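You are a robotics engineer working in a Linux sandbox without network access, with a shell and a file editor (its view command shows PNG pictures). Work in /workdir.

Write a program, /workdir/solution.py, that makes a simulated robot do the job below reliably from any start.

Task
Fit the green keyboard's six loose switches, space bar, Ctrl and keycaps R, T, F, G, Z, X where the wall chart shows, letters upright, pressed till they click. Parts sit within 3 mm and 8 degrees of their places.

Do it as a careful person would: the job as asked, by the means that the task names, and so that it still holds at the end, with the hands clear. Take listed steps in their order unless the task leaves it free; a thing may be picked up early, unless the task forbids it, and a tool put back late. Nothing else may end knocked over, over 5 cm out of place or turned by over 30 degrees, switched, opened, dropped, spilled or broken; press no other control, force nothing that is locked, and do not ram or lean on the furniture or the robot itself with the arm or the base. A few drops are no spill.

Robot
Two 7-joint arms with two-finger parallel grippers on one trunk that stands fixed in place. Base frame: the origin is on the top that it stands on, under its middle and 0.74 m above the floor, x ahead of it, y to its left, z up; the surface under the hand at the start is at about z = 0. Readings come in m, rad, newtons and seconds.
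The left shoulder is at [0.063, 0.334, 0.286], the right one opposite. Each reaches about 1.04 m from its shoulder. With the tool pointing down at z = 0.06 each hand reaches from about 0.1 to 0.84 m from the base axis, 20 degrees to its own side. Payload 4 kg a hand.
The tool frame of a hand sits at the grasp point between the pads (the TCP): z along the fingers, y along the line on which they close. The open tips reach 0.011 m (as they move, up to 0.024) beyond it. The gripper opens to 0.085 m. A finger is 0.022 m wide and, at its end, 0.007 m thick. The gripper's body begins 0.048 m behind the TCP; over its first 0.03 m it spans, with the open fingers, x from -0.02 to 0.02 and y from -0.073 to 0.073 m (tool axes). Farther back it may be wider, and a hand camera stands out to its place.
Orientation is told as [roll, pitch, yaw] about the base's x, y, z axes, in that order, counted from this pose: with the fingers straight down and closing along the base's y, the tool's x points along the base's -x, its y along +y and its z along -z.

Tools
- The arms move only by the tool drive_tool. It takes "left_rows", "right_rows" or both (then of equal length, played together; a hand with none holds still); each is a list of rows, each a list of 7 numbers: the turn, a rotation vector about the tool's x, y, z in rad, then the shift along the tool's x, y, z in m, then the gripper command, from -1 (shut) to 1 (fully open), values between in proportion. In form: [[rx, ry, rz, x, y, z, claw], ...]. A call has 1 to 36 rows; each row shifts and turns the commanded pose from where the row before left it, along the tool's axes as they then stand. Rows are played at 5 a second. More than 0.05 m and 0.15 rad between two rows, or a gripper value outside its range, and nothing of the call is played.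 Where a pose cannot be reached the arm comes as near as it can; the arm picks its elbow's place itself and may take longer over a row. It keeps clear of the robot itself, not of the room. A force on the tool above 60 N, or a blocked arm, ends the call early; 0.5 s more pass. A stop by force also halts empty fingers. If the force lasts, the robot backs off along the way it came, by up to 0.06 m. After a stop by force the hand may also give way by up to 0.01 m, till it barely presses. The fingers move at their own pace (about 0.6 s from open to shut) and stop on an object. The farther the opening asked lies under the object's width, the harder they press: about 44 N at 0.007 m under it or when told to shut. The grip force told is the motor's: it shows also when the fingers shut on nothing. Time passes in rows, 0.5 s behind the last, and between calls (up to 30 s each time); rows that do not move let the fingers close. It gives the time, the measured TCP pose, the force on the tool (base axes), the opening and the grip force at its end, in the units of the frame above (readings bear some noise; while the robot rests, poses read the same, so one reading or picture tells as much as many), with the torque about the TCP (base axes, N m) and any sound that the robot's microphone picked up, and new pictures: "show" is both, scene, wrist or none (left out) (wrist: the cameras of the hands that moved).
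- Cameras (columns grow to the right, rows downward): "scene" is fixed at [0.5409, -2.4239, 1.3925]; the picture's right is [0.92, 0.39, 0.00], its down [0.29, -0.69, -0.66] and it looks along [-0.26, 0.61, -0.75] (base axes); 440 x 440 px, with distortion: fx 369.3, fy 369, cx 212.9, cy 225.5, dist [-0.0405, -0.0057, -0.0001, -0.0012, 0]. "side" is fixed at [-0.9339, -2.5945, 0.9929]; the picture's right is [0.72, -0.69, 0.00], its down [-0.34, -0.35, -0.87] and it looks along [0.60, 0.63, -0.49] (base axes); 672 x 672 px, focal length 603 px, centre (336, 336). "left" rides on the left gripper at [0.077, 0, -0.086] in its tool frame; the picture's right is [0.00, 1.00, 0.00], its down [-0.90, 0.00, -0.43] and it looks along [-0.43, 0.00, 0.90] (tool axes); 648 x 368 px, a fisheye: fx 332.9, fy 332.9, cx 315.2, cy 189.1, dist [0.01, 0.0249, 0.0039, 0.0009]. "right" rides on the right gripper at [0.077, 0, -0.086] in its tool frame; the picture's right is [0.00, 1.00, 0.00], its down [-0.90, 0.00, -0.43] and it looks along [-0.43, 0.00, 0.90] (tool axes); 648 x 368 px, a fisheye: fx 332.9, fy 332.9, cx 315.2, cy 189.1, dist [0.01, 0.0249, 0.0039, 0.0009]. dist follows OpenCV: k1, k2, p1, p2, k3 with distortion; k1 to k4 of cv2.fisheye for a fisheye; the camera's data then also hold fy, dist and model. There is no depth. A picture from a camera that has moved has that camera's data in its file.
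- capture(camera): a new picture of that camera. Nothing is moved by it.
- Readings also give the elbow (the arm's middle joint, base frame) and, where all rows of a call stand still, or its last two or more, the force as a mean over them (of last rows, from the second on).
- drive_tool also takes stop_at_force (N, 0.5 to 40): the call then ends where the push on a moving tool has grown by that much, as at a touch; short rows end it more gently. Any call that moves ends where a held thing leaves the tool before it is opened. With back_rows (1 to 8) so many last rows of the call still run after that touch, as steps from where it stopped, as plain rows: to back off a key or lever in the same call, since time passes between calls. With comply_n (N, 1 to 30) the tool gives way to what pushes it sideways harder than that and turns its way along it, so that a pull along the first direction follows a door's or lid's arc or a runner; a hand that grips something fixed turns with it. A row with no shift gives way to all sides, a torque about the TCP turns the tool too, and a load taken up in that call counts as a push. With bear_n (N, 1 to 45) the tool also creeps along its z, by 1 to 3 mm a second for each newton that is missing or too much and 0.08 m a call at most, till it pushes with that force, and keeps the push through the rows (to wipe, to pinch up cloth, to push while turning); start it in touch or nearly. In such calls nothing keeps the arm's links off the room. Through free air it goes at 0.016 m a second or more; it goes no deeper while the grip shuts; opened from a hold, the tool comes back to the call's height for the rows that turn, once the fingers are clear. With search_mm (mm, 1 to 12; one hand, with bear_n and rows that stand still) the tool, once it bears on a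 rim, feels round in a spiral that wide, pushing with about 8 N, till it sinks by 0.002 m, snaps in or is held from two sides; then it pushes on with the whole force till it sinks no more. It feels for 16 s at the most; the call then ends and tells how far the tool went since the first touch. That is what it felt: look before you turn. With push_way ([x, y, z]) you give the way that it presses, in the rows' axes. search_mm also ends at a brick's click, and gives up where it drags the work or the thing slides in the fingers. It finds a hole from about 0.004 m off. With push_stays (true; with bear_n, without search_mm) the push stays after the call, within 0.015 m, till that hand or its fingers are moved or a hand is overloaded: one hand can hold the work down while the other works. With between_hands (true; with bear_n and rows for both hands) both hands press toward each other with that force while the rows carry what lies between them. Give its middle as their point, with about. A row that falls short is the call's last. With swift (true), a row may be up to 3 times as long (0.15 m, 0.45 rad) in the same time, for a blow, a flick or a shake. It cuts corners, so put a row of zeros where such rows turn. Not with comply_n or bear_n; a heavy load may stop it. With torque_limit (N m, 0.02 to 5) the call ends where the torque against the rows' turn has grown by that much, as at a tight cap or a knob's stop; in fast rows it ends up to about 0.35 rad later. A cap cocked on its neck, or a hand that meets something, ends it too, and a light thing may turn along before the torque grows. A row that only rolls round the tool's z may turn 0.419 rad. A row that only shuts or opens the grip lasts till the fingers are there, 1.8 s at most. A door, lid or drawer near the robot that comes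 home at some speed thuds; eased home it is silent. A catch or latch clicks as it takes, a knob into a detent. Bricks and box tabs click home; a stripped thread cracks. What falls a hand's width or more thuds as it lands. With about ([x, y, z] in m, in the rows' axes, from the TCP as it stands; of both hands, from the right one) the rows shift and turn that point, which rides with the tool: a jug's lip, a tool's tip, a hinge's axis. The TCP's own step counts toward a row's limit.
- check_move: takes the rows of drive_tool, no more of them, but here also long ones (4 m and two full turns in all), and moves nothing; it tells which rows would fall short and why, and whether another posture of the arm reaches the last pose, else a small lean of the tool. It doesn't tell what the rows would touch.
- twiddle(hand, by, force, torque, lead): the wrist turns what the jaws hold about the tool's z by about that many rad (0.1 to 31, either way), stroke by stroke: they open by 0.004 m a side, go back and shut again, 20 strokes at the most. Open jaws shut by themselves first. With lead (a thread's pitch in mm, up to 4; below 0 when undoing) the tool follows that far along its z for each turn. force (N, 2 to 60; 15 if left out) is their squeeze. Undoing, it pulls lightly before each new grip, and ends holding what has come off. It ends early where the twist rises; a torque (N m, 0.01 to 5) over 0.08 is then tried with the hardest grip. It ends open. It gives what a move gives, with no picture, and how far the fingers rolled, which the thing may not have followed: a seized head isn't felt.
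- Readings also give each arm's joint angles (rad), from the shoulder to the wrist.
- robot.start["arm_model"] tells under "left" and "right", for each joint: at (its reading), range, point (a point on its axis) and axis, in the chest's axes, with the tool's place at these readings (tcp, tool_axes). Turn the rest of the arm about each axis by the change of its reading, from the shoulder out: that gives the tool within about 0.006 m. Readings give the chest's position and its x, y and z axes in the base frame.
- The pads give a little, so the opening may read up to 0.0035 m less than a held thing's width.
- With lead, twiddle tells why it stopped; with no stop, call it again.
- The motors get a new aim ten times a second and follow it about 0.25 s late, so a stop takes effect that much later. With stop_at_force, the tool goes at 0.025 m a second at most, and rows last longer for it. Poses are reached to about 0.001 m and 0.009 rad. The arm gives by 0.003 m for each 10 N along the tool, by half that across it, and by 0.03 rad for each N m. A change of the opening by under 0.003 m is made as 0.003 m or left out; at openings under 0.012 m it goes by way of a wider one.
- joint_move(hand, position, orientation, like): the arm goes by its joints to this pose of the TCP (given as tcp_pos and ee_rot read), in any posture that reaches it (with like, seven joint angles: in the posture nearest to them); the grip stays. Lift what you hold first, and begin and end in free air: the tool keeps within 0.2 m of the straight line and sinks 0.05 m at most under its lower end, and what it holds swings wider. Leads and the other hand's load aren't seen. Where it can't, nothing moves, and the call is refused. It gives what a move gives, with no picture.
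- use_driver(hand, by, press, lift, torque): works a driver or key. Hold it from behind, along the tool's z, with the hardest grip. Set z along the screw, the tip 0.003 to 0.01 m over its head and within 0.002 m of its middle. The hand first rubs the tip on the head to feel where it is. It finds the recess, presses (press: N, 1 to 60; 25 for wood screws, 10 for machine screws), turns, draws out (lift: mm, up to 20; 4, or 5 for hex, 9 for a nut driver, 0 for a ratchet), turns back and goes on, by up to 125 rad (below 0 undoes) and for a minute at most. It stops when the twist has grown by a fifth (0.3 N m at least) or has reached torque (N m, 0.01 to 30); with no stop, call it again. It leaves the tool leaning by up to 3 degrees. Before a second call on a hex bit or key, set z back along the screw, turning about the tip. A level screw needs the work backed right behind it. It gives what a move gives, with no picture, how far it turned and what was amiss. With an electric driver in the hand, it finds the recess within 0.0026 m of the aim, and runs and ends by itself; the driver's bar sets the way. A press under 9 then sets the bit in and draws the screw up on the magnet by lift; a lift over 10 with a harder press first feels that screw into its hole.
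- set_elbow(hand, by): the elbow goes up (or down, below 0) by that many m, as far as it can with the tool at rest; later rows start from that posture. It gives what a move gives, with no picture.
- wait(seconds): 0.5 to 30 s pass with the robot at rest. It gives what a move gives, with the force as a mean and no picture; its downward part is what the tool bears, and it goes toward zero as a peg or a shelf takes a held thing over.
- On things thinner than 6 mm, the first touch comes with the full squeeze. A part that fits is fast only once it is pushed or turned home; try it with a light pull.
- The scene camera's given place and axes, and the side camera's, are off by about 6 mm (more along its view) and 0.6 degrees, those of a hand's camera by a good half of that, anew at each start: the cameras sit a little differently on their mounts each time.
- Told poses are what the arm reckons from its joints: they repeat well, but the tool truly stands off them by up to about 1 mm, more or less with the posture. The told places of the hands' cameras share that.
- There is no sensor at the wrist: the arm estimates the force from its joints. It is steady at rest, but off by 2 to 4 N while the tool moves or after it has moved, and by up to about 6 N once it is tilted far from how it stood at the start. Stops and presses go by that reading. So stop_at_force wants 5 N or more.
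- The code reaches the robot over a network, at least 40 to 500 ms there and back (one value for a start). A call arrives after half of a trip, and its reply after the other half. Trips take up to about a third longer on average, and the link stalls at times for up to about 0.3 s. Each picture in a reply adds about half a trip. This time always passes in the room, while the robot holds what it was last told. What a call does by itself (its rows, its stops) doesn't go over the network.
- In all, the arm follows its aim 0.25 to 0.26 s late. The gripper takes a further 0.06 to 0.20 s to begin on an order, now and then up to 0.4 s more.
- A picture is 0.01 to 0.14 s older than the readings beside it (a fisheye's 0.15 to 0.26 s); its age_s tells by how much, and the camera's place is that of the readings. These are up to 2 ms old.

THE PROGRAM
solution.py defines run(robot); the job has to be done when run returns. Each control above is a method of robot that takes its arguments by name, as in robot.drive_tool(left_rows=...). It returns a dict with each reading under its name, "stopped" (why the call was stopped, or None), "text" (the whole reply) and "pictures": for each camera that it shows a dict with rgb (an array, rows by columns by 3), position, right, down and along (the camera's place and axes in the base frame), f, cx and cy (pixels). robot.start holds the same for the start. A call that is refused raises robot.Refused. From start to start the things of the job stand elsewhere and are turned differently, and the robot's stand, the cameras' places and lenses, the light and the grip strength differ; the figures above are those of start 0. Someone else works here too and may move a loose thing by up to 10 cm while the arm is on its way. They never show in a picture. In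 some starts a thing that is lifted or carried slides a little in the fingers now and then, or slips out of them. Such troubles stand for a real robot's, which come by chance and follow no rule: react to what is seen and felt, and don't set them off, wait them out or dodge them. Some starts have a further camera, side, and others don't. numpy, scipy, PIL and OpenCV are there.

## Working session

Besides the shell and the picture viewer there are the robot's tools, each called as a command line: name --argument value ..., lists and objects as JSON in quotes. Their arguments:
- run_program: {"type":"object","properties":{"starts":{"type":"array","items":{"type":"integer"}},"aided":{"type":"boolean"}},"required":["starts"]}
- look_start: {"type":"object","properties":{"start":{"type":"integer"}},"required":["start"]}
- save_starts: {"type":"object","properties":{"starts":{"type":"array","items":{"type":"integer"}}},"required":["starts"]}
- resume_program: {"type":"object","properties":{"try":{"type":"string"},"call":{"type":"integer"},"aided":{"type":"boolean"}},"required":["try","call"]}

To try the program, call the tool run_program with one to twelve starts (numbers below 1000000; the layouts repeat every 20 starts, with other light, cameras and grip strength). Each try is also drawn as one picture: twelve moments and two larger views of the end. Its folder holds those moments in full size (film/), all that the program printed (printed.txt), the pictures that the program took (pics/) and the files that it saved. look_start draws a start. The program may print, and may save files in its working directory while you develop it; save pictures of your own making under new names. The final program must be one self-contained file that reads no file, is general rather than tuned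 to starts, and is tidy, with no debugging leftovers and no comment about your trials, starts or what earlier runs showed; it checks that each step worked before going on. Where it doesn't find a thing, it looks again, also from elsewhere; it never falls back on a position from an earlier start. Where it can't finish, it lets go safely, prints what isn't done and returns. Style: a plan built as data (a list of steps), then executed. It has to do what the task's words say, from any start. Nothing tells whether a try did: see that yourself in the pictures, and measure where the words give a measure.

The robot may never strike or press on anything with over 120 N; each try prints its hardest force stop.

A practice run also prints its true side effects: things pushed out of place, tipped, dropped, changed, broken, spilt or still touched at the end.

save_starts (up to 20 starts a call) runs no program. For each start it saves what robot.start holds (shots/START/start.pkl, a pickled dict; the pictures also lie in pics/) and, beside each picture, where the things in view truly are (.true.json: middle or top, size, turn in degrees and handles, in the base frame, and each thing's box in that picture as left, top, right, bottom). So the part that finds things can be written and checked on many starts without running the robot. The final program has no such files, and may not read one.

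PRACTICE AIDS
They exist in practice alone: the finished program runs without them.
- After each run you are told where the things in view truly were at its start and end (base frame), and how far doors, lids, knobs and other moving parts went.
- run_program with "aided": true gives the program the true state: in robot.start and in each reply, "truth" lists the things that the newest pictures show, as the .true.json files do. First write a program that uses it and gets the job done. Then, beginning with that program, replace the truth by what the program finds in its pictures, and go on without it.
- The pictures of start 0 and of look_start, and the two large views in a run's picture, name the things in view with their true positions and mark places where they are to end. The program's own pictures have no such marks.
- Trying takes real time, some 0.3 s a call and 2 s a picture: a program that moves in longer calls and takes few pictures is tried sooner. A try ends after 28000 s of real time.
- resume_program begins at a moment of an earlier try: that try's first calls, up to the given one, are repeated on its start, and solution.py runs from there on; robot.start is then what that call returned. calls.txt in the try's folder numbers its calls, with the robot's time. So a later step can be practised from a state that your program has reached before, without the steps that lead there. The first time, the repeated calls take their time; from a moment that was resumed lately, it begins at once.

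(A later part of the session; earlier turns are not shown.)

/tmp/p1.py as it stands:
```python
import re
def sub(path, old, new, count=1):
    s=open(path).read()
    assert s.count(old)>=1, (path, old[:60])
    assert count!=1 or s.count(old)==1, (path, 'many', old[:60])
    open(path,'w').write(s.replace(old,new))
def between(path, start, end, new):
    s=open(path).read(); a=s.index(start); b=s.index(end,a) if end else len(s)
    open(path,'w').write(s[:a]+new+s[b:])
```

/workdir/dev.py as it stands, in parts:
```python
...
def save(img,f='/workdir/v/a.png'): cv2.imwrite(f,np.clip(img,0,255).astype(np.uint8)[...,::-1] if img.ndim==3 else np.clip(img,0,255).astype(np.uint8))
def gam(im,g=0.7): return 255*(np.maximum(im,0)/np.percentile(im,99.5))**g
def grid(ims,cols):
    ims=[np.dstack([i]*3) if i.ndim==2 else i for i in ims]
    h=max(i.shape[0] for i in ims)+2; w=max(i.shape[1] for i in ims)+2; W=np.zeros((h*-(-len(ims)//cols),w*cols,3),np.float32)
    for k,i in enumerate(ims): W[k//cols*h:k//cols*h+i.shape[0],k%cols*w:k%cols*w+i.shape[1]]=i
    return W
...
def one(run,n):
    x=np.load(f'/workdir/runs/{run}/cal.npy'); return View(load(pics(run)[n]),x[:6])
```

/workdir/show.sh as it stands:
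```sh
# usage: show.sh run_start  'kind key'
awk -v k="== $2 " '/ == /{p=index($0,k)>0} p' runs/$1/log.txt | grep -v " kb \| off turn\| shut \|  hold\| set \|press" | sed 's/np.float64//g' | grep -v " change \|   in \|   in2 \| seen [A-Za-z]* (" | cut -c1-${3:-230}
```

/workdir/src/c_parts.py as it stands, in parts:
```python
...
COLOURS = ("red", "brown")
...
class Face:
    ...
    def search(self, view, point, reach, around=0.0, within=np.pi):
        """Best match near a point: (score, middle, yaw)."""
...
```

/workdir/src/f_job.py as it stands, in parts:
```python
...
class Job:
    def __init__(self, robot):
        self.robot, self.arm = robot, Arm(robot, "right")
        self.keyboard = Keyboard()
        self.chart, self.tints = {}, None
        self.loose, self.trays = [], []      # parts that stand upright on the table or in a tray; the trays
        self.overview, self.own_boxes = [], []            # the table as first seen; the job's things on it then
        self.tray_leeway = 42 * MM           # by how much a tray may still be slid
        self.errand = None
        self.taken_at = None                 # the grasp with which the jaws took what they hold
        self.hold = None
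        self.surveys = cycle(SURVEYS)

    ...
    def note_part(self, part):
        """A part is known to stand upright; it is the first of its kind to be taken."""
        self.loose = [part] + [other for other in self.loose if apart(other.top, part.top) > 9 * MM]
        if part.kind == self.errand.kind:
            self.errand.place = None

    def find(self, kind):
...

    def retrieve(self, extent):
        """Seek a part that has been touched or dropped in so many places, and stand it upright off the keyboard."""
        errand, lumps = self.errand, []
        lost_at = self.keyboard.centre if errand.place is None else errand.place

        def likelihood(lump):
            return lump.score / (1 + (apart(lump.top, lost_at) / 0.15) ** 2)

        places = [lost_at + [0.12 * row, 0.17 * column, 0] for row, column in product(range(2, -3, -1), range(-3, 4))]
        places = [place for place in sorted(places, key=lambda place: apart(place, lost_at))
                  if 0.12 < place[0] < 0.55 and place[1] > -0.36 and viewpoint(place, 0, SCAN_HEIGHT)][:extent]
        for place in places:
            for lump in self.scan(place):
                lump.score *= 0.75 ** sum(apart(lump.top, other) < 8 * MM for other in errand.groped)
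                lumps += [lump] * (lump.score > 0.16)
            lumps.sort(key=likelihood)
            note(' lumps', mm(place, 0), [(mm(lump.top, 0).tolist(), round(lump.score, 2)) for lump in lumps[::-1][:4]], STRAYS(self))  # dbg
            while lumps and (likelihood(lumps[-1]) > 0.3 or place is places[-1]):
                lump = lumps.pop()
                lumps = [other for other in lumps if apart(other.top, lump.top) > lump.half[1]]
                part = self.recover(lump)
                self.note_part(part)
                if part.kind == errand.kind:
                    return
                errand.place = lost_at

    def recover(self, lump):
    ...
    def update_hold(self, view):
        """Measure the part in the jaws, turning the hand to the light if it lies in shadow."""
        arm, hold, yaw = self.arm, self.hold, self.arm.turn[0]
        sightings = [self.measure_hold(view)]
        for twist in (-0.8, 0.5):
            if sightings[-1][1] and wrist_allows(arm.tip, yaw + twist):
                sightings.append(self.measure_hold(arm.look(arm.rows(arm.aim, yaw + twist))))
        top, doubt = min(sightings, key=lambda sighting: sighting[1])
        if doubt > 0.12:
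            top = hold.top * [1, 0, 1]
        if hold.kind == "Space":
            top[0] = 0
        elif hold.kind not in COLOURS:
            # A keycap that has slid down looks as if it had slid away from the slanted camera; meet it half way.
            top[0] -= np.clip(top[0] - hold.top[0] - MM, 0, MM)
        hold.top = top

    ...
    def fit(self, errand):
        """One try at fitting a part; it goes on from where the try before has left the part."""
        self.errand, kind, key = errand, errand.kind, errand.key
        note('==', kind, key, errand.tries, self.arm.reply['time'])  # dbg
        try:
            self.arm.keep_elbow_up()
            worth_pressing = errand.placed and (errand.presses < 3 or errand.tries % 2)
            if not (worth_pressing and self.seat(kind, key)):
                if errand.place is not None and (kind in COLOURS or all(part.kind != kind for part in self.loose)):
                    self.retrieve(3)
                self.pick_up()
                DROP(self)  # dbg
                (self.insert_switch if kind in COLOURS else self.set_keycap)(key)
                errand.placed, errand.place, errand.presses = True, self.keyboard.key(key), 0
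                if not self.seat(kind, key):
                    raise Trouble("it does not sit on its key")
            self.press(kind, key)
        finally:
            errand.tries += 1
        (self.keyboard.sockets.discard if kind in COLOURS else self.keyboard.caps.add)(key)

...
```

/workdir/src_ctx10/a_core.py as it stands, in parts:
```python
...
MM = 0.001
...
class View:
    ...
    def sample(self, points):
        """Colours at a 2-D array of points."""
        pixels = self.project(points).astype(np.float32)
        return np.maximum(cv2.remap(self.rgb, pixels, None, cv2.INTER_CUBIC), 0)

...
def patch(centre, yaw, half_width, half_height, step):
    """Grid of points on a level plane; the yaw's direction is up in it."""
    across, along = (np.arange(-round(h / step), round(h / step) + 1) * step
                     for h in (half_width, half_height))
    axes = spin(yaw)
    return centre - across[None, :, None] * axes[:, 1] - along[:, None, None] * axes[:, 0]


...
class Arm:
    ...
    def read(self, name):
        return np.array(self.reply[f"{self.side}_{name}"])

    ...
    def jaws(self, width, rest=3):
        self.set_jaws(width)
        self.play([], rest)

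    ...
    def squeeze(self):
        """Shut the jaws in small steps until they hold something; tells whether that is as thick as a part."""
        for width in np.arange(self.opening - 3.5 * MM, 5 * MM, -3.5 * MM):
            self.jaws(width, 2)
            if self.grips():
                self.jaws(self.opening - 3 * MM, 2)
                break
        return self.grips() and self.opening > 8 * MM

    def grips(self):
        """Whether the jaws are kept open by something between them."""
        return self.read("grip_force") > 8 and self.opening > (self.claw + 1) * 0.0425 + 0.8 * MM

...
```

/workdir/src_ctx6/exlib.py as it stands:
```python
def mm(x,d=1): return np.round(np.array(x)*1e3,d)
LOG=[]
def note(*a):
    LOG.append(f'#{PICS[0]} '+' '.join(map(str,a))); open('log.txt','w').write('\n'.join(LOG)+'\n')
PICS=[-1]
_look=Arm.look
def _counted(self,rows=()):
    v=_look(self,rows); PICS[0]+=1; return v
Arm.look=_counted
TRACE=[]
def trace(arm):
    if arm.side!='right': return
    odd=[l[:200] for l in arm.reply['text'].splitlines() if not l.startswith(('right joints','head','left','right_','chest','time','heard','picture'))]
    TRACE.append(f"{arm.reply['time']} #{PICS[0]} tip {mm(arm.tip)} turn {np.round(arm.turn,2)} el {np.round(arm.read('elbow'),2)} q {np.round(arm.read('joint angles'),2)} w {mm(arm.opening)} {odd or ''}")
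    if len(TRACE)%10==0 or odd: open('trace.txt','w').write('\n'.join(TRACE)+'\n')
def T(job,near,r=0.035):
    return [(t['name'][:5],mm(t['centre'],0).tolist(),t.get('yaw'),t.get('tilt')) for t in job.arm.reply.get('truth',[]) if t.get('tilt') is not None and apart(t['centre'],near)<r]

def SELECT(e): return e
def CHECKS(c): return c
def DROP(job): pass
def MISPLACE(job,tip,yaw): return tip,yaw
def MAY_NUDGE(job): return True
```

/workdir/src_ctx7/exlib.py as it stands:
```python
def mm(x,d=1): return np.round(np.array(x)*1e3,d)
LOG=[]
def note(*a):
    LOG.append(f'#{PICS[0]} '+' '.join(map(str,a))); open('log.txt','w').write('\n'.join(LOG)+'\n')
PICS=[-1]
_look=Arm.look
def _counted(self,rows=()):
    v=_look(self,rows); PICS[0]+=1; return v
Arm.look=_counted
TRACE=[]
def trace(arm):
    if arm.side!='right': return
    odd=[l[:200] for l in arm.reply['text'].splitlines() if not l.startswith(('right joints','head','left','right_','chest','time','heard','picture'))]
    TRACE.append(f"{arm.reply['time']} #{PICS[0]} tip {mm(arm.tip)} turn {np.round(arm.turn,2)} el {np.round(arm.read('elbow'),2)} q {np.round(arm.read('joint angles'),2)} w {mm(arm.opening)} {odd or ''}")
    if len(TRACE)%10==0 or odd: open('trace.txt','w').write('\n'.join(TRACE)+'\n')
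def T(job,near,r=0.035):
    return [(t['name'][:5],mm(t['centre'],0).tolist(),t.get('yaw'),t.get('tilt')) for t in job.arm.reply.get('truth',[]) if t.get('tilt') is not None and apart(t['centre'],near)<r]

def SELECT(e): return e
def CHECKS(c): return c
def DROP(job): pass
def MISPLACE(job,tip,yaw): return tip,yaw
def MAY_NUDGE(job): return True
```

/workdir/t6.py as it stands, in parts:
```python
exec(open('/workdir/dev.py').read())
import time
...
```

```bash
cd /workdir; sh show.sh 030_start163 'red 0' 230; sh show.sh 030_start163 'R R' 230;  sh show.sh 030_start161 'G G' 230; sh show.sh 030_start116 'R R' 230
```

```text
#60 == red 0 0 606.6
#61  pick red turn 0.0 clear 3.0 [ 0.   0.  -2.9]
#62 TROUBLE the right arm stopped: stopped in row 6 (right hand): the held thing left the tool; the commanded pose is now the measured one [314.9  -7.4  33.5] 
#62 == red 0 1 637.6
#69  lumps [315.  -7.  33.] [([312.0, -7.0, 24.0], 0.58)] [('red k', [313.0, -6.0, 19.0], 111)]
#70  salvage [311.9  -7.4  24. ] 1.47 [8.2 8.2] [311.9  -7.4  20.6] [('red k', [313.0, -6.0, 19.0], -104.0, 111)]
#72 TROUBLE the right arm stopped: stopped in row 2 (right hand): the held thing left the tool; the commanded pose is now the measured one [312.2  -6.8  20.2] 
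#72 == red 0 2 698.5
#79  lumps [315.  -7.  33.] [([312.0, -6.0, 25.0], 0.49), ([334.0, 36.0, 24.0], 0.22)] [('red k', [313.0, -4.0, 19.0], 111)]
#80  salvage [311.9  -6.4  25.5] 1.47 [8.2 8.2] [311.9  -6.4  20.6] [('red k', [313.0, -4.0, 19.0], -108.0, 111)]
#82   grab [ 0.6 -0.3  0. ] [-96.   0.   0.] 32.3 11.2 True
#82   down [ 0.4  0.4 10.6] True
#83   lump [ 421.5 -167.2    6. ] 1.57 0.5 -2.64
#83   upright? [ 420.7 -167.1   10.8] None [('red k', [422.0, -165.0, 8.0], -51.0, 106)]
#83 TROUBLE the right arm stopped: stopped in row 2 (right hand): the held thing left the tool; the commanded pose is now the measured one [ 420.9 -167.5    2.2] 
#87 == red 0 3 881.2
#93  lumps [ 421. -167.   11.] [([419.0, -168.0, 14.0], 0.61)] [('red k', [420.0, -168.0, 8.0], 106)]
#94  salvage [ 418.7 -168.1   13.5] 1.47 [8.2 8.2] [ 418.7 -168.1    1.2] [('red k', [420.0, -168.0, 8.0], -79.0, 106)]
#96   grab [0.3 0.1 0.1] [-96.   0.   0.] 32.3 11.2 True
#96   down [ 0.5 -0.5 -0.7] True
#97   lump [ 417.8 -235.8    6. ] 1.57 1.0 -2.7
#97   upright? [ 417.1 -235.3   10.8] None [('red k', [419.0, -234.0, 8.0], -56.0, 106)]
#97   grab [ 0.3 -0.7  0.2] [-180.    0.    0.] 32.0 15.7 True
#97   down [0.2 0.4 0.1] True
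#97   grab [-0.3 -0.3 -0.1] [-56.  49.   0.] 28.0 15.7 True
#97   down [ 0.3  0.6 -0.2] True
#98   lump [ 402.8 -244.3    6. ] 2.19 5.0 None
#98   upright? [ 402.6 -243.6   10.8] None [('red k', [402.0, -243.0, 8.0], -55.0, 141)]
#98   grab [ 0.3 -0.2 -0.7] [-235.    0.    0.] 32.0 16.7 True
#98   down [ 0.1  0.2 -0.1] True
#98   detour [ 417.7 -235.2   32. ] [ 416.2 -231.3   32. ] [-4.12  0.    0.  ] [-0.98  0.85  0.  ]
#98   grab [ 0.2 -0.1 -0.1] [-56.  49.   0.] 28.0 16.4 True
#98 TROUBLE the right arm stopped: stopped in row 2 (right hand): the held thing left the tool; the commanded pose is now the measured one [ 412.9 -236.5    8.4] 
#98 == red 0 4 1155.8
#105  lumps [ 413. -237.    8.] [([411.0, -238.0, 14.0], 0.62)] [('red k', [412.0, -237.0, 8.0], 106)]
#106   upright? [ 410.9 -237.5   10.8] None [('red k', [412.0, -237.0, 8.0], 131.0, 106)]
#106  salvage [ 410.9 -237.5   13.5] 1.33 [8.2 8.2] [ 410.9 -237.5    1.2] [('red k', [412.0, -237.0, 8.0], 131.0, 106)]
#108   grab [ 0.   0.3 -0.7] [-14.   0.   0.] 32.3 15.7 True
#108   down [-0.2  0.2  0.3] True
#109   lump [ 412.5 -300.     6. ] 1.57 2.0 2.08
#109   upright? [ 411.8 -299.6   10.8] None [('red k', [412.0, -301.0, 8.0], 100.0, 106)]
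#109   grab [-0.1  0.1 -0.2] [-90.   0.   0.] 32.0 15.7 True
#109   down [-0.  -0.2 -0.3] True
#109   detour [ 412. -302.   32.] [ 410.7 -299.    32. ] [-4.3  0.   0. ] [-1.16  0.85  0.  ]
#109   grab [-0.3 -0.1 -0.2] [-66.  49.   0.] 28.0 16.0 True
#109   down [0.3 0.2 1. ] True
#110   lump [ 405.8 -303.3    6. ] 2.01 2.3 None
#110   upright? [ 405.3 -302.8   10.8] ('red', 0.83) [('red k', [405.0, -302.0, 6.0], 25.0, 0)]
#111  pick red turn -90.0 clear 8.6 [ 0.   0.  -2.9]
#115   not sunk dz 0.4 slack [-0.4 -0.3]|0.0 0.0>-0.2 0.2 -0.1|0.1 -0.1>0.5 -0.5 -0.2|0.1 -0.1>0.6 -0.5 -0.2|0.1 -0.1>-0.1 0.0 0.0|0.4 0.0>0.4 -0.2 0.0|0.3 0.3>-0.0 0.1 0.0|-0.1 -0.5>0.4 -0.9 -0.2|-0.1 -0.5>0.6 -0.6 -0.1|-0.1 -0.5
#118   sunk 28 dz 0.2 slack [-0.1 -0. ]|0.0 0.0>0.4 -0.2 -0.0|-0.1 0.0>0.6 -0.3 0.0|-0.1 0.0>-0.1 -0.1 -0.0|0.1 0.3>0.6 -0.7 -0.0|0.1 0.3>-0.1 0.2 -0.0|0.4 0.3>1.0 0.0 -0.0|0.4 0.3>0.8 0.6 -0.0|0.4 0.3>0.4 0.1 -0.0|-0.6 0.0>-0.4 -
#119   on key ('red', 0.91, [-0.7, -0.0], 0.3)
#10 == R R 0 50.6
#11  pick R turn 0.0 clear -0.9 [-2.3 -0.9 -3.2]
#11  drag [-90.   0.  -4.] clear [1.2 3.1] [ 2.8 -7.  -2.4] [6. 0. 0.] [ 0.  -5.  -3.2]
#14 TROUBLE the right arm stopped: stopped in row 9 (right hand): the held thing left the tool; the commanded pose is now the measured one [294.   44.   43.3] 
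#14 == R R 1 108.6
#21  lumps [294.  44.  43.] [([299.0, 46.0, 32.0], 0.62)] [('lette', [298.0, 48.0, 26.0], 17), ('lette', [392.0, 144.0, 9.0], 0)]
#22  salvage [299.   46.   31.5] 2.58 [8.2 8.2] [299.   46.   23.9] [('lette', [298.0, 48.0, 26.0], -111.0, 17)]
#24   grab [ 0.3  0.2 -0.9] [-32.   0.   0.] 32.3 17.6 True
#24   down [ 0.5 -0.1 -0.8] True
#25   lump [ 418.2 -217.3    6. ] 0.63 0.1 None
#25   upright? [ 417.7 -217.     9.6] ('R', 0.95) [('lette', [420.0, -217.0, 5.0], -144.0, 0)]
#26  pick R turn -0.0 clear 6.1 [ 0.   0.  -4.2]
#29   on key ('R', 0.95, [0.0, 0.1], 2.0)
#25 == G G 0 262.6
#26  pick G turn 0.0 clear -0.9 [ 0.   0.  -3.2]
#26  drag [-90.   0.   4.] clear [1.3 3.9] [ 0.1  0.  -2.4] [-5.  -0.3  0. ] [ 0.   0.  -4.2]
#27 TROUBLE the jaws did not close on the part [411.7 190.3  10.3] 
#27 == G G 1 291.7
#34  lumps [417. 190.  14.] [([411.0, 191.0, 19.0], 0.21)] [('lette', [413.0, 190.0, 12.0], 90)]
#38  lumps [537. 190.  14.] [([411.0, 191.0, 19.0], 0.21)] [('lette', [413.0, 190.0, 12.0], 90)]
#45  lumps [297. 190.  14.] [([411.0, 191.0, 19.0], 0.21)] [('lette', [413.0, 190.0, 12.0], 90)]
#46   upright? [410.8 190.9  13.6] None [('lette', [413.0, 190.0, 12.0], -88.0, 90)]
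#46  salvage [410.8 190.9  19.5] 1.47 [8.2 8.2] [410.8 190.9  13.2] [('lette', [413.0, 190.0, 12.0], -88.0, 90)]
#48   grab [ 0.1 -0.6 -0.5] [-96.   0.   0.] 22.3 9.7 True
#48   down [ 0.6 -0.4  7. ] True
#49   lump [ 450.7 -301.8    6. ] 0.37 5.9 None
#49   upright? [ 450.2 -301.5    9.6] None [('lette', [450.0, -302.0, 8.0], -67.0, 90)]
#49   grab [-0.4  0.2  0.9] [-159.    0.    0.] 32.0 15.9 True
#49   down [ 0.4 -0.6  0.8] True
#49   grab [ 0.6 -0.2  0.4] [-67.  49.   0.] 28.0 15.9 True
#49   down [ 0.5 -0.2 -0. ] True
#50   lump [ 445.3 -305.1    6. ] 1.82 0.8 None
#50   upright? [ 445.  -304.8    9.6] ('G', 0.83) [('lette', [444.0, -306.0, 5.0], -76.0, 180)]
#51   grab [ 0.   0.4 -0.7] [-166.    0.    0.] 32.0 15.9 True
#51   down [0.1 0.6 0.4] True
#51   grab [0.5 0.1 0.3] [-67.  49.   0.] 28.0 15.9 True
#51   down [0.7 0.2 0.8] True
#52   lump [ 443.  -304.8    6. ] 3.14 2.5 None
#52   upright? [ 442.8 -304.4    9.6] None [('lette', [442.0, -306.0, 8.0], -67.0, 90)]
#52   grab [ 0.4  0.3 -0.3] [-180.    0.    0.] 32.0 18.4 True
#52   down [ 0.1 -0.1 -0.2] True
#52   grab [ 0.2 -0.5 -0. ] [-67.  49.   0.] 28.0 18.4 True
#52   down [ 0.5 -0.4 -0.2] True
#53   lump [ 443.6 -302.     6. ] 1.95 1.3 None
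#53   upright? [ 443.3 -301.7    9.6] ('G', 0.92) [('lette', [444.0, -303.0, 5.0], -67.0, 0)]
#54  pick G turn -180.0 clear 6.1 [ 0.   0.  -4.2]
#57   on key ('G', 0.91, [-0.3, -0.2], 0.5)
#10 == R R 0 51.7
#11  pick R turn -0.0 clear -0.9 [-2.3 -1.  -3.2]
#11  drag [-90.   0.  -4.] clear [1.2 3. ] [ 2.8 -6.9 -2.4] [6. 0. 0.] [ 0.  -5.  -3.2]
#14 TROUBLE the right arm stopped: stopped in row 3 (right hand): the held thing left the tool; the commanded pose is now the measured one [245.   92.6  43.2] 
#14 == R R 1 109.8
#21  lumps [245.  93.  43.] [([255.0, 90.0, 30.0], 0.72)] [('lette', [255.0, 91.0, 26.0], 13)]
#22  salvage [255.   89.6  30. ] 1.26 [8.2 8.2] [255.   89.6  24. ] [('lette', [255.0, 91.0, 26.0], -104.0, 13)]
#24   grab [ 0.4 -0.2  0.4] [-18.   0.   0.] 32.3 16.0 True
#24   down [ 0.1 -0.1  3.1] True
#25   lump [417.6 -81.2   6. ] 0.94 0.7 None
#25   upright? [417.  -81.1   9.6] ('R', 0.96) [('lette', [418.0, -81.0, 5.0], -127.0, 0)]
#26  pick R turn 0.0 clear 6.1 [ 0.   0.  -4.2]
#29   on key ('R', 0.95, [0.0, 0.2], 0.4)
```

```bash
cd /workdir; sed -n '/^#110 /,/^#119 .*press/p' runs/030_start163/log.txt | cut -c1-1100; python - <<'E'
exec(open('/workdir/dev.py').read())
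run='030_start162'
ims=[one(run,k).sample(patch(np.array([0.345,0.02,0.014]),0,0.06,0.045,0.00025)) for k in (44,45,46,47,48,49,50,114,136)]
save(grid([gam(i,0.55) for i in ims],3))
E
```

```text
#110   lump [ 405.8 -303.3    6. ] 2.01 2.3 None
#110   upright? [ 405.3 -302.8   10.8] ('red', 0.83) [('red k', [405.0, -302.0, 6.0], 25.0, 0)]
#111  seen red ('red', 0.84)
#111  pick red turn -90.0 clear 8.6 [ 0.   0.  -2.9]
#112   in [-0.2  1.2 -0.1] [ 0.1 -0.2 -0.1] 0.4
#112   shut [ 0.1 -0.2 -0. ] 13.1 19.1
#113   kb 0.26 [ 0.2 -0.1]
#113   hold [-0.1  0.2 -2.9] [-1.  -1.3 -2.9] 0.64 -0.038
#114   hold [-0.1  0.2 -2.9] [-1.7 -0.7 -2.9] 0.58 0.006
#115   hold [-0.1  0.2 -2.9] [-1.6 -1.5 -2.9] 0.72 -0.081
#115   not sunk dz 0.4 slack [-0.4 -0.3]|0.0 0.0>-0.2 0.2 -0.1|0.1 -0.1>0.5 -0.5 -0.2|0.1 -0.1>0.6 -0.5 -0.2|0.1 -0.1>-0.1 0.0 0.0|0.4 0.0>0.4 -0.2 0.0|0.3 0.3>-0.0 0.1 0.0|-0.1 -0.5>0.4 -0.9 -0.2|-0.1 -0.5>0.6 -0.6 -0.1|-0.1 -0.5>-0.1 -1.2 -0.2|-0.1 -0.5>0.1 -0.6 -0.2|0.4 0.3>0.5 0.4 -0.2|-0.4 -0.3>0.0 -0.4 -0.3|-0.5 -0.3>-0.4 -0.4 -0.2|0.0 0.6>0.4 0.8 -0.3|0.0 0.6>0.1 0.6 -0.3|-0.6 0.1>0.3 -0.3 0.0
#116   kb 0.27 [-0.3  0.3]
#116   hold [-0.1  0.  -2.9] [-2.1 -0.5 -2.9] 0.72 0.039
#117   hold [-0.1  0.  -2.9] [-1.7 -0.9 -2.9] 0.72 -0.042
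#118   hold [-0.1  0.  -2.9] [-1.6 -1.7 -2.9] 0.58 -0.107
#118   sunk 28 dz 0.2 slack [-0.1 -0. ]|0.0 0.0>0.4 -0.2 -0.0|-0.1 0.0>0.6 -0.3 0.0|-0.1 0.0>-0.1 -0.1 -0.0|0.1 0.3>0.6 -0.7 -0.0|0.1 0.3>-0.1 0.2 -0.0|0.4 0.3>1.0 0.0 -0.0|0.4 0.3>0.8 0.6 -0.0|0.4 0.3>0.4 0.1 -0.0|-0.6 0.0>-0.4 -0.2 0.1|0.0 -0.6>0.3 -0.4 -0.1|-0.6 0.3>-0.6 0.5 -0.0|0.1 0.6>0.4 0.1 -0.1|0.1 0.6>0.1 0.6 -0.1|-0.2 -0.6>0.4 -1.3 0.2|-0.2 -0.6>0.0 -0.2 -0.0|-0.2 -0.7>-0.5 -1.4 -0.1|-0.2 -0.7>-0.1 -0.5 -0.0|-0.6 0.0>-0.8 -0.2 0.1|-0.4 0.3>-0.4 -0.2 0.1|-0.4 0.3>0.1 -0.4 -0.1|-0.4 0.3>0.6 0.4 -0.1|-0.4 0.3>-0.4 -0.1 -0.0|-0.4 0.4>0.4 0.9 -0.1|-0.4 0.4>0.5 -0.0 0.0|-0.4 0.4>0.5 0.4 0.0|-0.4 0.4>1.0 0.2 0.0|-0.4 0.4>1.1 0.2 0.0|-0.4 0.4>1.0 1.5 -1.5
#119   kb 0.25 [0.1 0. ]
#119   on key ('red', 0.91, [-0.7, -0.0], 0.3)
#119   press heard: clickheard: snap [(6.7, 7.8), (5.6, 13.3)]
```

View /workdir/v/a.png

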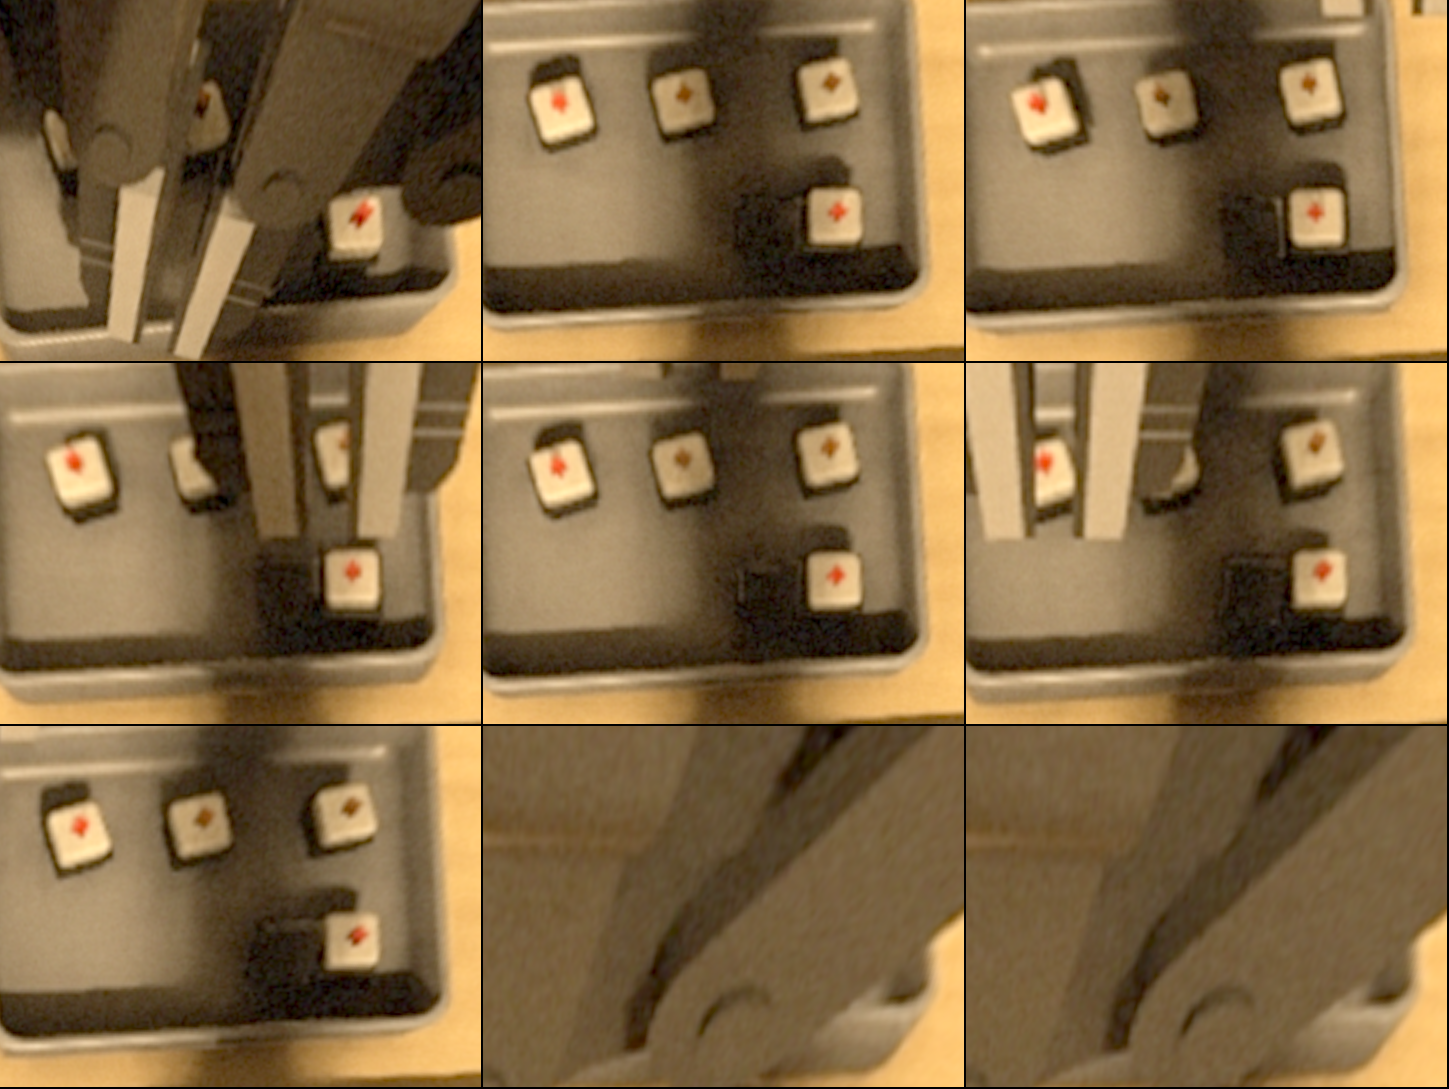

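```bash
cd /workdir; python - <<'E'
import re,glob,numpy as np
np.set_printoptions(precision=1,suppress=True)
def v(s): return np.array([float(x) for x in s.split()])
for f in sorted(glob.glob('runs/02[5-9]_*/log.txt')+glob.glob('runs/030_*/log.txt')):
    H=[];turn=0
    for l in open(f):
        if ' pick ' in l:
            m=re.search(r'turn \[?\s*(-?[\d.]+)',l); turn=float(m.group(1)) if m else 0; H=[]
        if ' shut ' in l: w=l.split()[-2]
        m=re.search(r'hold \[([^]]*)\] \[([^]]*)\] (\S+)',l)
        if m: H.append((v(m.group(1)),v(m.group(2)),float(m.group(3))))
        if 'sunk' in l and H:
            best=max(h[2] for h in H); n=l.count('|')
            if best<0.81 or n>6:
                last=v(l.strip().split('>')[-1]) if 'not' not in l else None
                print(f[5:17],'turn',turn,'w',w,'prior',H[0][0][:2],'seen',[(h[1][:2].round(1).tolist(),h[2]) for h in H],'taps',n,'at',last, re.search(r'dz \S+',l).group(0))
            H=[]
E
```

```text
025_start100 turn 0.0 w 12.9 prior [ 5.3 -0.1] seen [([3.8, -0.4], 0.81), ([3.8, -0.2], 0.47), ([4.3, -0.3], 0.53)] taps 16 at None dz 0.2
025_start100 turn 0.0 w 12.9 prior [ 5.3 -0. ] seen [([5.5, -0.3], 0.58), ([4.6, 0.5], 0.47), ([3.9, -0.4], 0.72)] taps 7 at [-0.5 -0.4 -1.6] dz 0.2
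025_start100 turn -0.0 w 12.9 prior [ 0.4 -0.1] seen [([-0.1, -0.9], 0.61), ([-0.5, 0.1], 0.5), ([-0.7, -0.0], 0.36)] taps 1 at [ 0.1  0.3 -1.7] dz -0.2
025_start102 turn 0.0 w 12.8 prior [4.5 0.3] seen [([2.6, -0.3], 0.75), ([3.0, 0.2], 0.5), ([2.7, -0.3], 0.47)] taps 10 at [-1.  -0.1 -0.9] dz 0.4
025_start102 turn 0.0 w 12.8 prior [ 0.4 -0.3] seen [([-0.9, 0.1], 0.69), ([-0.6, 0.0], 0.69), ([0.1, 1.4], 0.72)] taps 2 at [ 0.2 -0.  -2. ] dz -0.1
025_start106 turn -0.0 w 12.7 prior [ 0.3 -0.1] seen [([0.3, 0.2], 0.94)] taps 16 at None dz -0.0
025_start107 turn 0.0 w 12.7 prior [0.1 0.4] seen [([-0.4, 0.4], 0.67), ([-1.2, -0.4], 0.39), ([-1.9, 0.1], 0.42)] taps 7 at [-0.3 -0.8 -1.9] dz -0.1
025_start107 turn 0.0 w 12.7 prior [0.4 0.5] seen [([-0.9, 1.1], 0.75), ([-0.9, 1.4], 0.61), ([-0.7, 1.4], 0.19)] taps 10 at [-0.6  0.2 -2.4] dz 0.0
025_start108 turn -0.0 w 13.3 prior [-0.2 -0.2] seen [([-0.1, 0.1], 1.0)] taps 14 at [-0.6  0.2 -3.9] dz 0.9
025_start108 turn -0.0 w 12.9 prior [0.  0.2] seen [([-1.3, -0.1], 0.61), ([1.0, -1.6], 0.44), ([-0.9, 1.6], 0.39)] taps 12 at [-0.6  0.5 -2.4] dz 0.8
025_start110 turn 0.0 w 12.9 prior [-0.3 -0.1] seen [([-2.5, 0.7], 0.64), ([-0.5, -1.6], 0.22), ([-2.6, -0.1], 0.61)] taps 15 at [-0.8 -0.1 -2.7] dz 0.5
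025_start111 turn -0.0 w 12.7 prior [ 0.3 -0.2] seen [([-1.9, -0.4], 0.64), ([-1.3, -1.3], 0.58), ([-1.8, -0.0], 0.58)] taps 9 at [-0.8  0.6 -1. ] dz -0.3
026_start114 turn -90.0 w 12.9 prior [0.7 0.1] seen [([0.7, 1.4], 0.67), ([0.6, -0.8], 0.64), ([0.2, 0.5], 0.64)] taps 4 at [ 0.1 -0.1 -1.4] dz 0.2
026_start115 turn -90.0 w 12.8 prior [ 4.8 -0.1] seen [([3.5, -0.9], 0.78), ([3.1, 0.9], 0.53), ([2.9, -0.4], 0.5)] taps 16 at None dz 0.5
026_start115 turn -90.0 w 12.8 prior [ 4.8 -0. ] seen [([4.6, 0.2], 0.53), ([2.6, 0.0], 0.64), ([2.9, -0.5], 0.47)] taps 16 at None dz 0.6
026_start115 turn -90.0 w 12.8 prior [0.9 0.2] seen [([0.9, -1.0], 0.75), ([0.5, -0.4], 0.67), ([-0.2, 0.1], 0.64)] taps 1 at [ 0.2  0.2 -1.6] dz 0.1
026_start119 turn -90.0 w 12.8 prior [0.6 0. ] seen [([0.6, -0.7], 0.78), ([0.5, -0.9], 0.64), ([0.5, -1.1], 0.75)] taps 1 at [-0.1  0.2 -0.9] dz -0.2
026_start130 turn -90.0 w 12.7 prior [0.3 0.6] seen [([1.2, -1.8], 0.28), ([-0.9, -0.4], 0.61), ([-0.8, -0.5], 0.5)] taps 3 at [ 0.2 -0.1 -1. ] dz 0.2
028_start144 turn -90.0 w 13.2 prior [ 0.1 -1. ] seen [([-1.9, -0.8], 0.86), ([-1.9, -0.4], 0.78), ([-1.7, 0.6], 0.47)] taps 9 at [-0.7  0.  -1.5] dz 0.4
028_start145 turn -180.0 w 12.7 prior [-0.1  0.4] seen [([1.1, 0.3], 0.58), ([0.1, 0.2], 0.56), ([0.1, 0.7], 0.78)] taps 3 at [-0.2 -0.7 -1.8] dz -0.8
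028_start152 turn -90.0 w 12.9 prior [ 0.4 -0.4] seen [([-0.5, -1.0], 0.5), ([-0.8, -0.5], 0.44), ([-0.5, -1.2], 0.67)] taps 16 at None dz 0.3
028_start152 turn -90.0 w 12.9 prior [ 0.4 -0. ] seen [([-0.2, -1.0], 0.58), ([-0.9, -0.7], 0.58), ([-0.4, -1.1], 0.78)] taps 16 at None dz 0.4
028_start153 turn -90.0 w 12.7 prior [ 0.1 -0.4] seen [([-0.8, -0.2], 0.64), ([0.1, -1.0], 0.61), ([-0.2, -0.9], 0.64)] taps 1 at [ 0.4  0.1 -1.6] dz 0.1
028_start156 turn -90.0 w 12.7 prior [0.1 0.3] seen [([0.5, -0.3], 0.67), ([0.5, -0.1], 0.58), ([0.5, 1.5], 0.44)] taps 3 at [ 0.3 -0.2 -1.4] dz 0.2
028_start156 turn 0.0 w 13.3 prior [ 5.4 -0.6] seen [([6.0, 0.1], 1.0)] taps 7 at [-0.2  0.4 -2. ] dz 0.1
028_start156 turn -90.0 w 12.7 prior [0.3 0.6] seen [([0.5, 1.0], 0.53), ([0.5, 0.1], 0.58), ([0.2, 1.9], 0.47)] taps 2 at [-0.  -0.1 -0.9] dz 0.3
028_start157 turn -90.0 w 12.9 prior [ 0.1 -0.6] seen [([0.5, -1.4], 0.72), ([-0.2, -0.7], 0.67), ([-0.5, -0.1], 0.5)] taps 2 at [ 0.3 -0.1 -1.3] dz 0.3
028_start157 turn -90.0 w 12.9 prior [0.5 0. ] seen [([0.4, 1.3], 0.83), ([0.2, -0.1], 0.56), ([-0.4, 0.0], 0.47)] taps 16 at None dz -0.1
028_start157 turn -90.0 w 12.9 prior [0.4 1.3] seen [([-0.2, -1.1], 0.69), ([0.2, -0.1], 0.53), ([-0.0, 0.6], 0.56)] taps 1 at [ 0.1  0.3 -2.2] dz 0.2
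028_start158 turn -90.0 w 13.0 prior [-0.1  0.1] seen [([-0.1, -0.9], 0.64), ([-0.2, -0.6], 0.69), ([-1.0, 0.7], 0.44)] taps 1 at [-0.5  0.1 -1.4] dz 0.1
029_start147 turn -0.0 w 13.2 prior [5.4 0.8] seen [([5.6, -0.0], 0.75), ([4.5, -0.3], 0.5), ([5.2, -0.4], 0.67)] taps 1 at [-0.1 -0.2 -0.9] dz 0.1
029_start147 turn -0.0 w 12.9 prior [ 0.5 -0.3] seen [([-0.3, -0.4], 0.61), ([-0.3, -0.5], 0.69), ([-0.2, -0.8], 0.69)] taps 1 at [-0.4  0.2 -1.7] dz 0.2
029_start147 turn -0.0 w 12.9 prior [-0.3  0.3] seen [([-0.9, 1.0], 0.78), ([-1.9, 0.1], 0.58), ([-0.9, -0.3], 0.47)] taps 16 at [-0.4 -0.3 -3.5] dz -0.0
029_start149 turn 0.0 w 12.9 prior [ 4.6 -0.2] seen [([4.3, -0.2], 0.75), ([3.8, -0.9], 0.5), ([4.6, -0.5], 0.67)] taps 1 at [-0.4 -0.3 -1.1] dz 0.2
029_start150 turn 0.0 w 12.7 prior [ 0.2 -0.3] seen [([-1.8, 0.2], 0.61), ([-1.5, 0.0], 0.42), ([-1.0, 1.3], 0.56)] taps 1 at [-0.8  0.1 -1.7] dz 0.2
029_start151 turn -0.0 w 13.3 prior [-0.1 -0.3] seen [([-0.9, 1.0], 0.78), ([-1.2, 0.3], 0.58), ([-0.9, 1.1], 0.5)] taps 3 at [-0.3 -0.1 -1.1] dz 0.1
029_start160 turn -0.0 w 12.7 prior [4.5 0.2] seen [([3.4, -0.3], 0.75), ([3.3, -0.4], 0.56), ([3.5, 1.2], 0.72)] taps 16 at None dz -0.3
029_start160 turn -0.0 w 12.7 prior [4.5 0. ] seen [([3.7, 0.2], 0.72), ([3.1, -0.4], 0.69), ([3.4, -0.5], 0.61)] taps 4 at [-0.5 -0.4 -1.1] dz -0.3
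029_start160 turn 0.0 w 12.7 prior [ 0.3 -0.4] seen [([-0.5, -0.6], 0.64), ([-0.6, -0.8], 0.67), ([-1.7, 0.2], 0.78)] taps 5 at [-0.8  0.2 -2.9] dz -0.1
029_start160 turn -0.0 w 12.7 prior [-0.5 -0.6] seen [([1.2, -0.9], 0.31), ([0.8, -1.1], 0.47)] taps 16 at None dz -0.8
029_start160 turn -0.0 w 12.7 prior [-0.5 -0. ] seen [([0.9, -1.5], 0.42), ([0.7, 0.4], 0.56)] taps 32 at None dz -0.7
029_start160 turn -90.0 w 13.2 prior [-0.1  0.7] seen [([-2.1, 0.3], 0.67), ([-1.2, -0.5], 0.67), ([-2.4, 0.5], 0.36)] taps 5 at [-0.2  0.4 -1. ] dz 0.5
029_start162 turn -0.0 w 13.3 prior [0.2 0.1] seen [([0.1, 0.2], 1.0)] taps 16 at None dz 0.3
029_start162 turn -0.0 w 12.9 prior [0.3 0.1] seen [([-0.7, 0.1], 0.56), ([0.2, -0.7], 0.69), ([0.3, 1.4], 0.56)] taps 1 at [-0.1 -0.3 -3. ] dz 0.4
029_start162 turn -0.0 w 12.9 prior [ 5. -0.] seen [([4.3, 0.2], 1.0)] taps 14 at [ 0.2  0.4 -1.2] dz 0.2
029_start163 turn -90.0 w 12.8 prior [-4.8 -0.2] seen [([-5.2, -1.7], 0.78), ([-4.6, -1.0], 0.75), ([-5.0, 1.5], 0.56)] taps 1 at [ 0.1  0.5 -0.9] dz 0.4
029_start164 turn 0.0 w 13.3 prior [-5.3  0.2] seen [([-5.8, -0.0], 1.0)] taps 8 at [-0.1  0.1 -1.5] dz 0.4
030_start107 turn 0.0 w 13.2 prior [-0.3 -0.1] seen [([-0.6, 0.4], 0.64), ([-1.5, -0.9], 0.42), ([-0.5, -1.7], 0.42)] taps 4 at [-0.3 -0.3 -2.1] dz -0.1
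030_start116 turn 0.0 w 13.3 prior [-0.  -0.1] seen [([-0.5, -0.2], 0.58), ([-0.6, 0.5], 0.44), ([-0.4, -0.2], 0.33)] taps 3 at [-0.4 -0.1 -2.2] dz 0.3
030_start161 turn 0.0 w 13.2 prior [3.1 0.2] seen [([2.0, -0.2], 0.78), ([1.4, -0.6], 0.56), ([2.3, -0.2], 0.58)] taps 9 at [-0.1 -0.3 -1.4] dz 0.2
030_start163 turn -90.0 w 13.1 prior [-0.1  0.2] seen [([-1.0, -1.3], 0.64), ([-1.7, -0.7], 0.58), ([-1.6, -1.5], 0.72)] taps 16 at None dz 0.4
030_start163 turn -90.0 w 13.1 prior [-0.1  0. ] seen [([-2.1, -0.5], 0.72), ([-1.7, -0.9], 0.72), ([-1.6, -1.7], 0.58)] taps 28 at [ 1.   1.5 -1.5] dz 0.2
```

```bash
cd /workdir; cat > /tmp/e2.py <<'E'
exec(open('/tmp/p1.py').read())
J='/workdir/src/f_job.py'; A='/workdir/src/a_core.py'
sub(J,'''        errand, lumps = self.errand, []
        lost_at = self.keyboard.centre if errand.place is None else errand.place
''','''        errand, lumps = self.errand, []
        if errand.place is not None:
            self.lost_at[errand.kind], errand.place = errand.place, None
        lost_at = self.lost_at.get(errand.kind, self.keyboard.centre)
''')
sub(J,'''                errand.place = lost_at
''','''                errand.place = None
''')
sub(J,'''        self.errand = None
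''','''        self.lost_at = {}                    # by kind, where a part was last sought
        self.errand = None
''')
sub(J,'''                if errand.place is not None and (kind in COLOURS or all(part.kind != kind for part in self.loose)):
                    self.retrieve(3)''','''                if self.is_astray():
                    self.retrieve(3)''')
sub(J,'''    def retrieve(self, extent):''','''    def is_astray(self):
        """Whether the errand's part is to be sought now; a switch sought in vain waits till the others are used."""
        kind, disturbed = self.errand.kind, self.errand.place is not None
        if any(part.kind == kind for part in self.loose):
            return disturbed and kind in COLOURS
        return disturbed or kind in self.lost_at

    def retrieve(self, extent):''')
sub(J,'''            top = hold.top * [1, 0, 1]
''','''            top = hold.top * [1, 0, 1]
            if hold.kind in COLOURS:
                top += 0.4 * np.clip(np.median([seen for seen, _ in sightings], 0) - top, -2 * MM, 2 * MM)
''')
sub(A,'''            self.jaws(width, 2)
            if self.grips():
                self.jaws(self.opening - 3 * MM, 2)
                break
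''','''            with suppress(Trouble):          # a stem that gives way stops the call
                self.jaws(width, 2)
                if self.grips():
                    self.jaws(self.opening - 3 * MM, 2)
            if self.grips():
                break
''')
E
python /tmp/e2.py; sh mk.sh; cp -r src src_ctx11a
```

```text
(no output)
```

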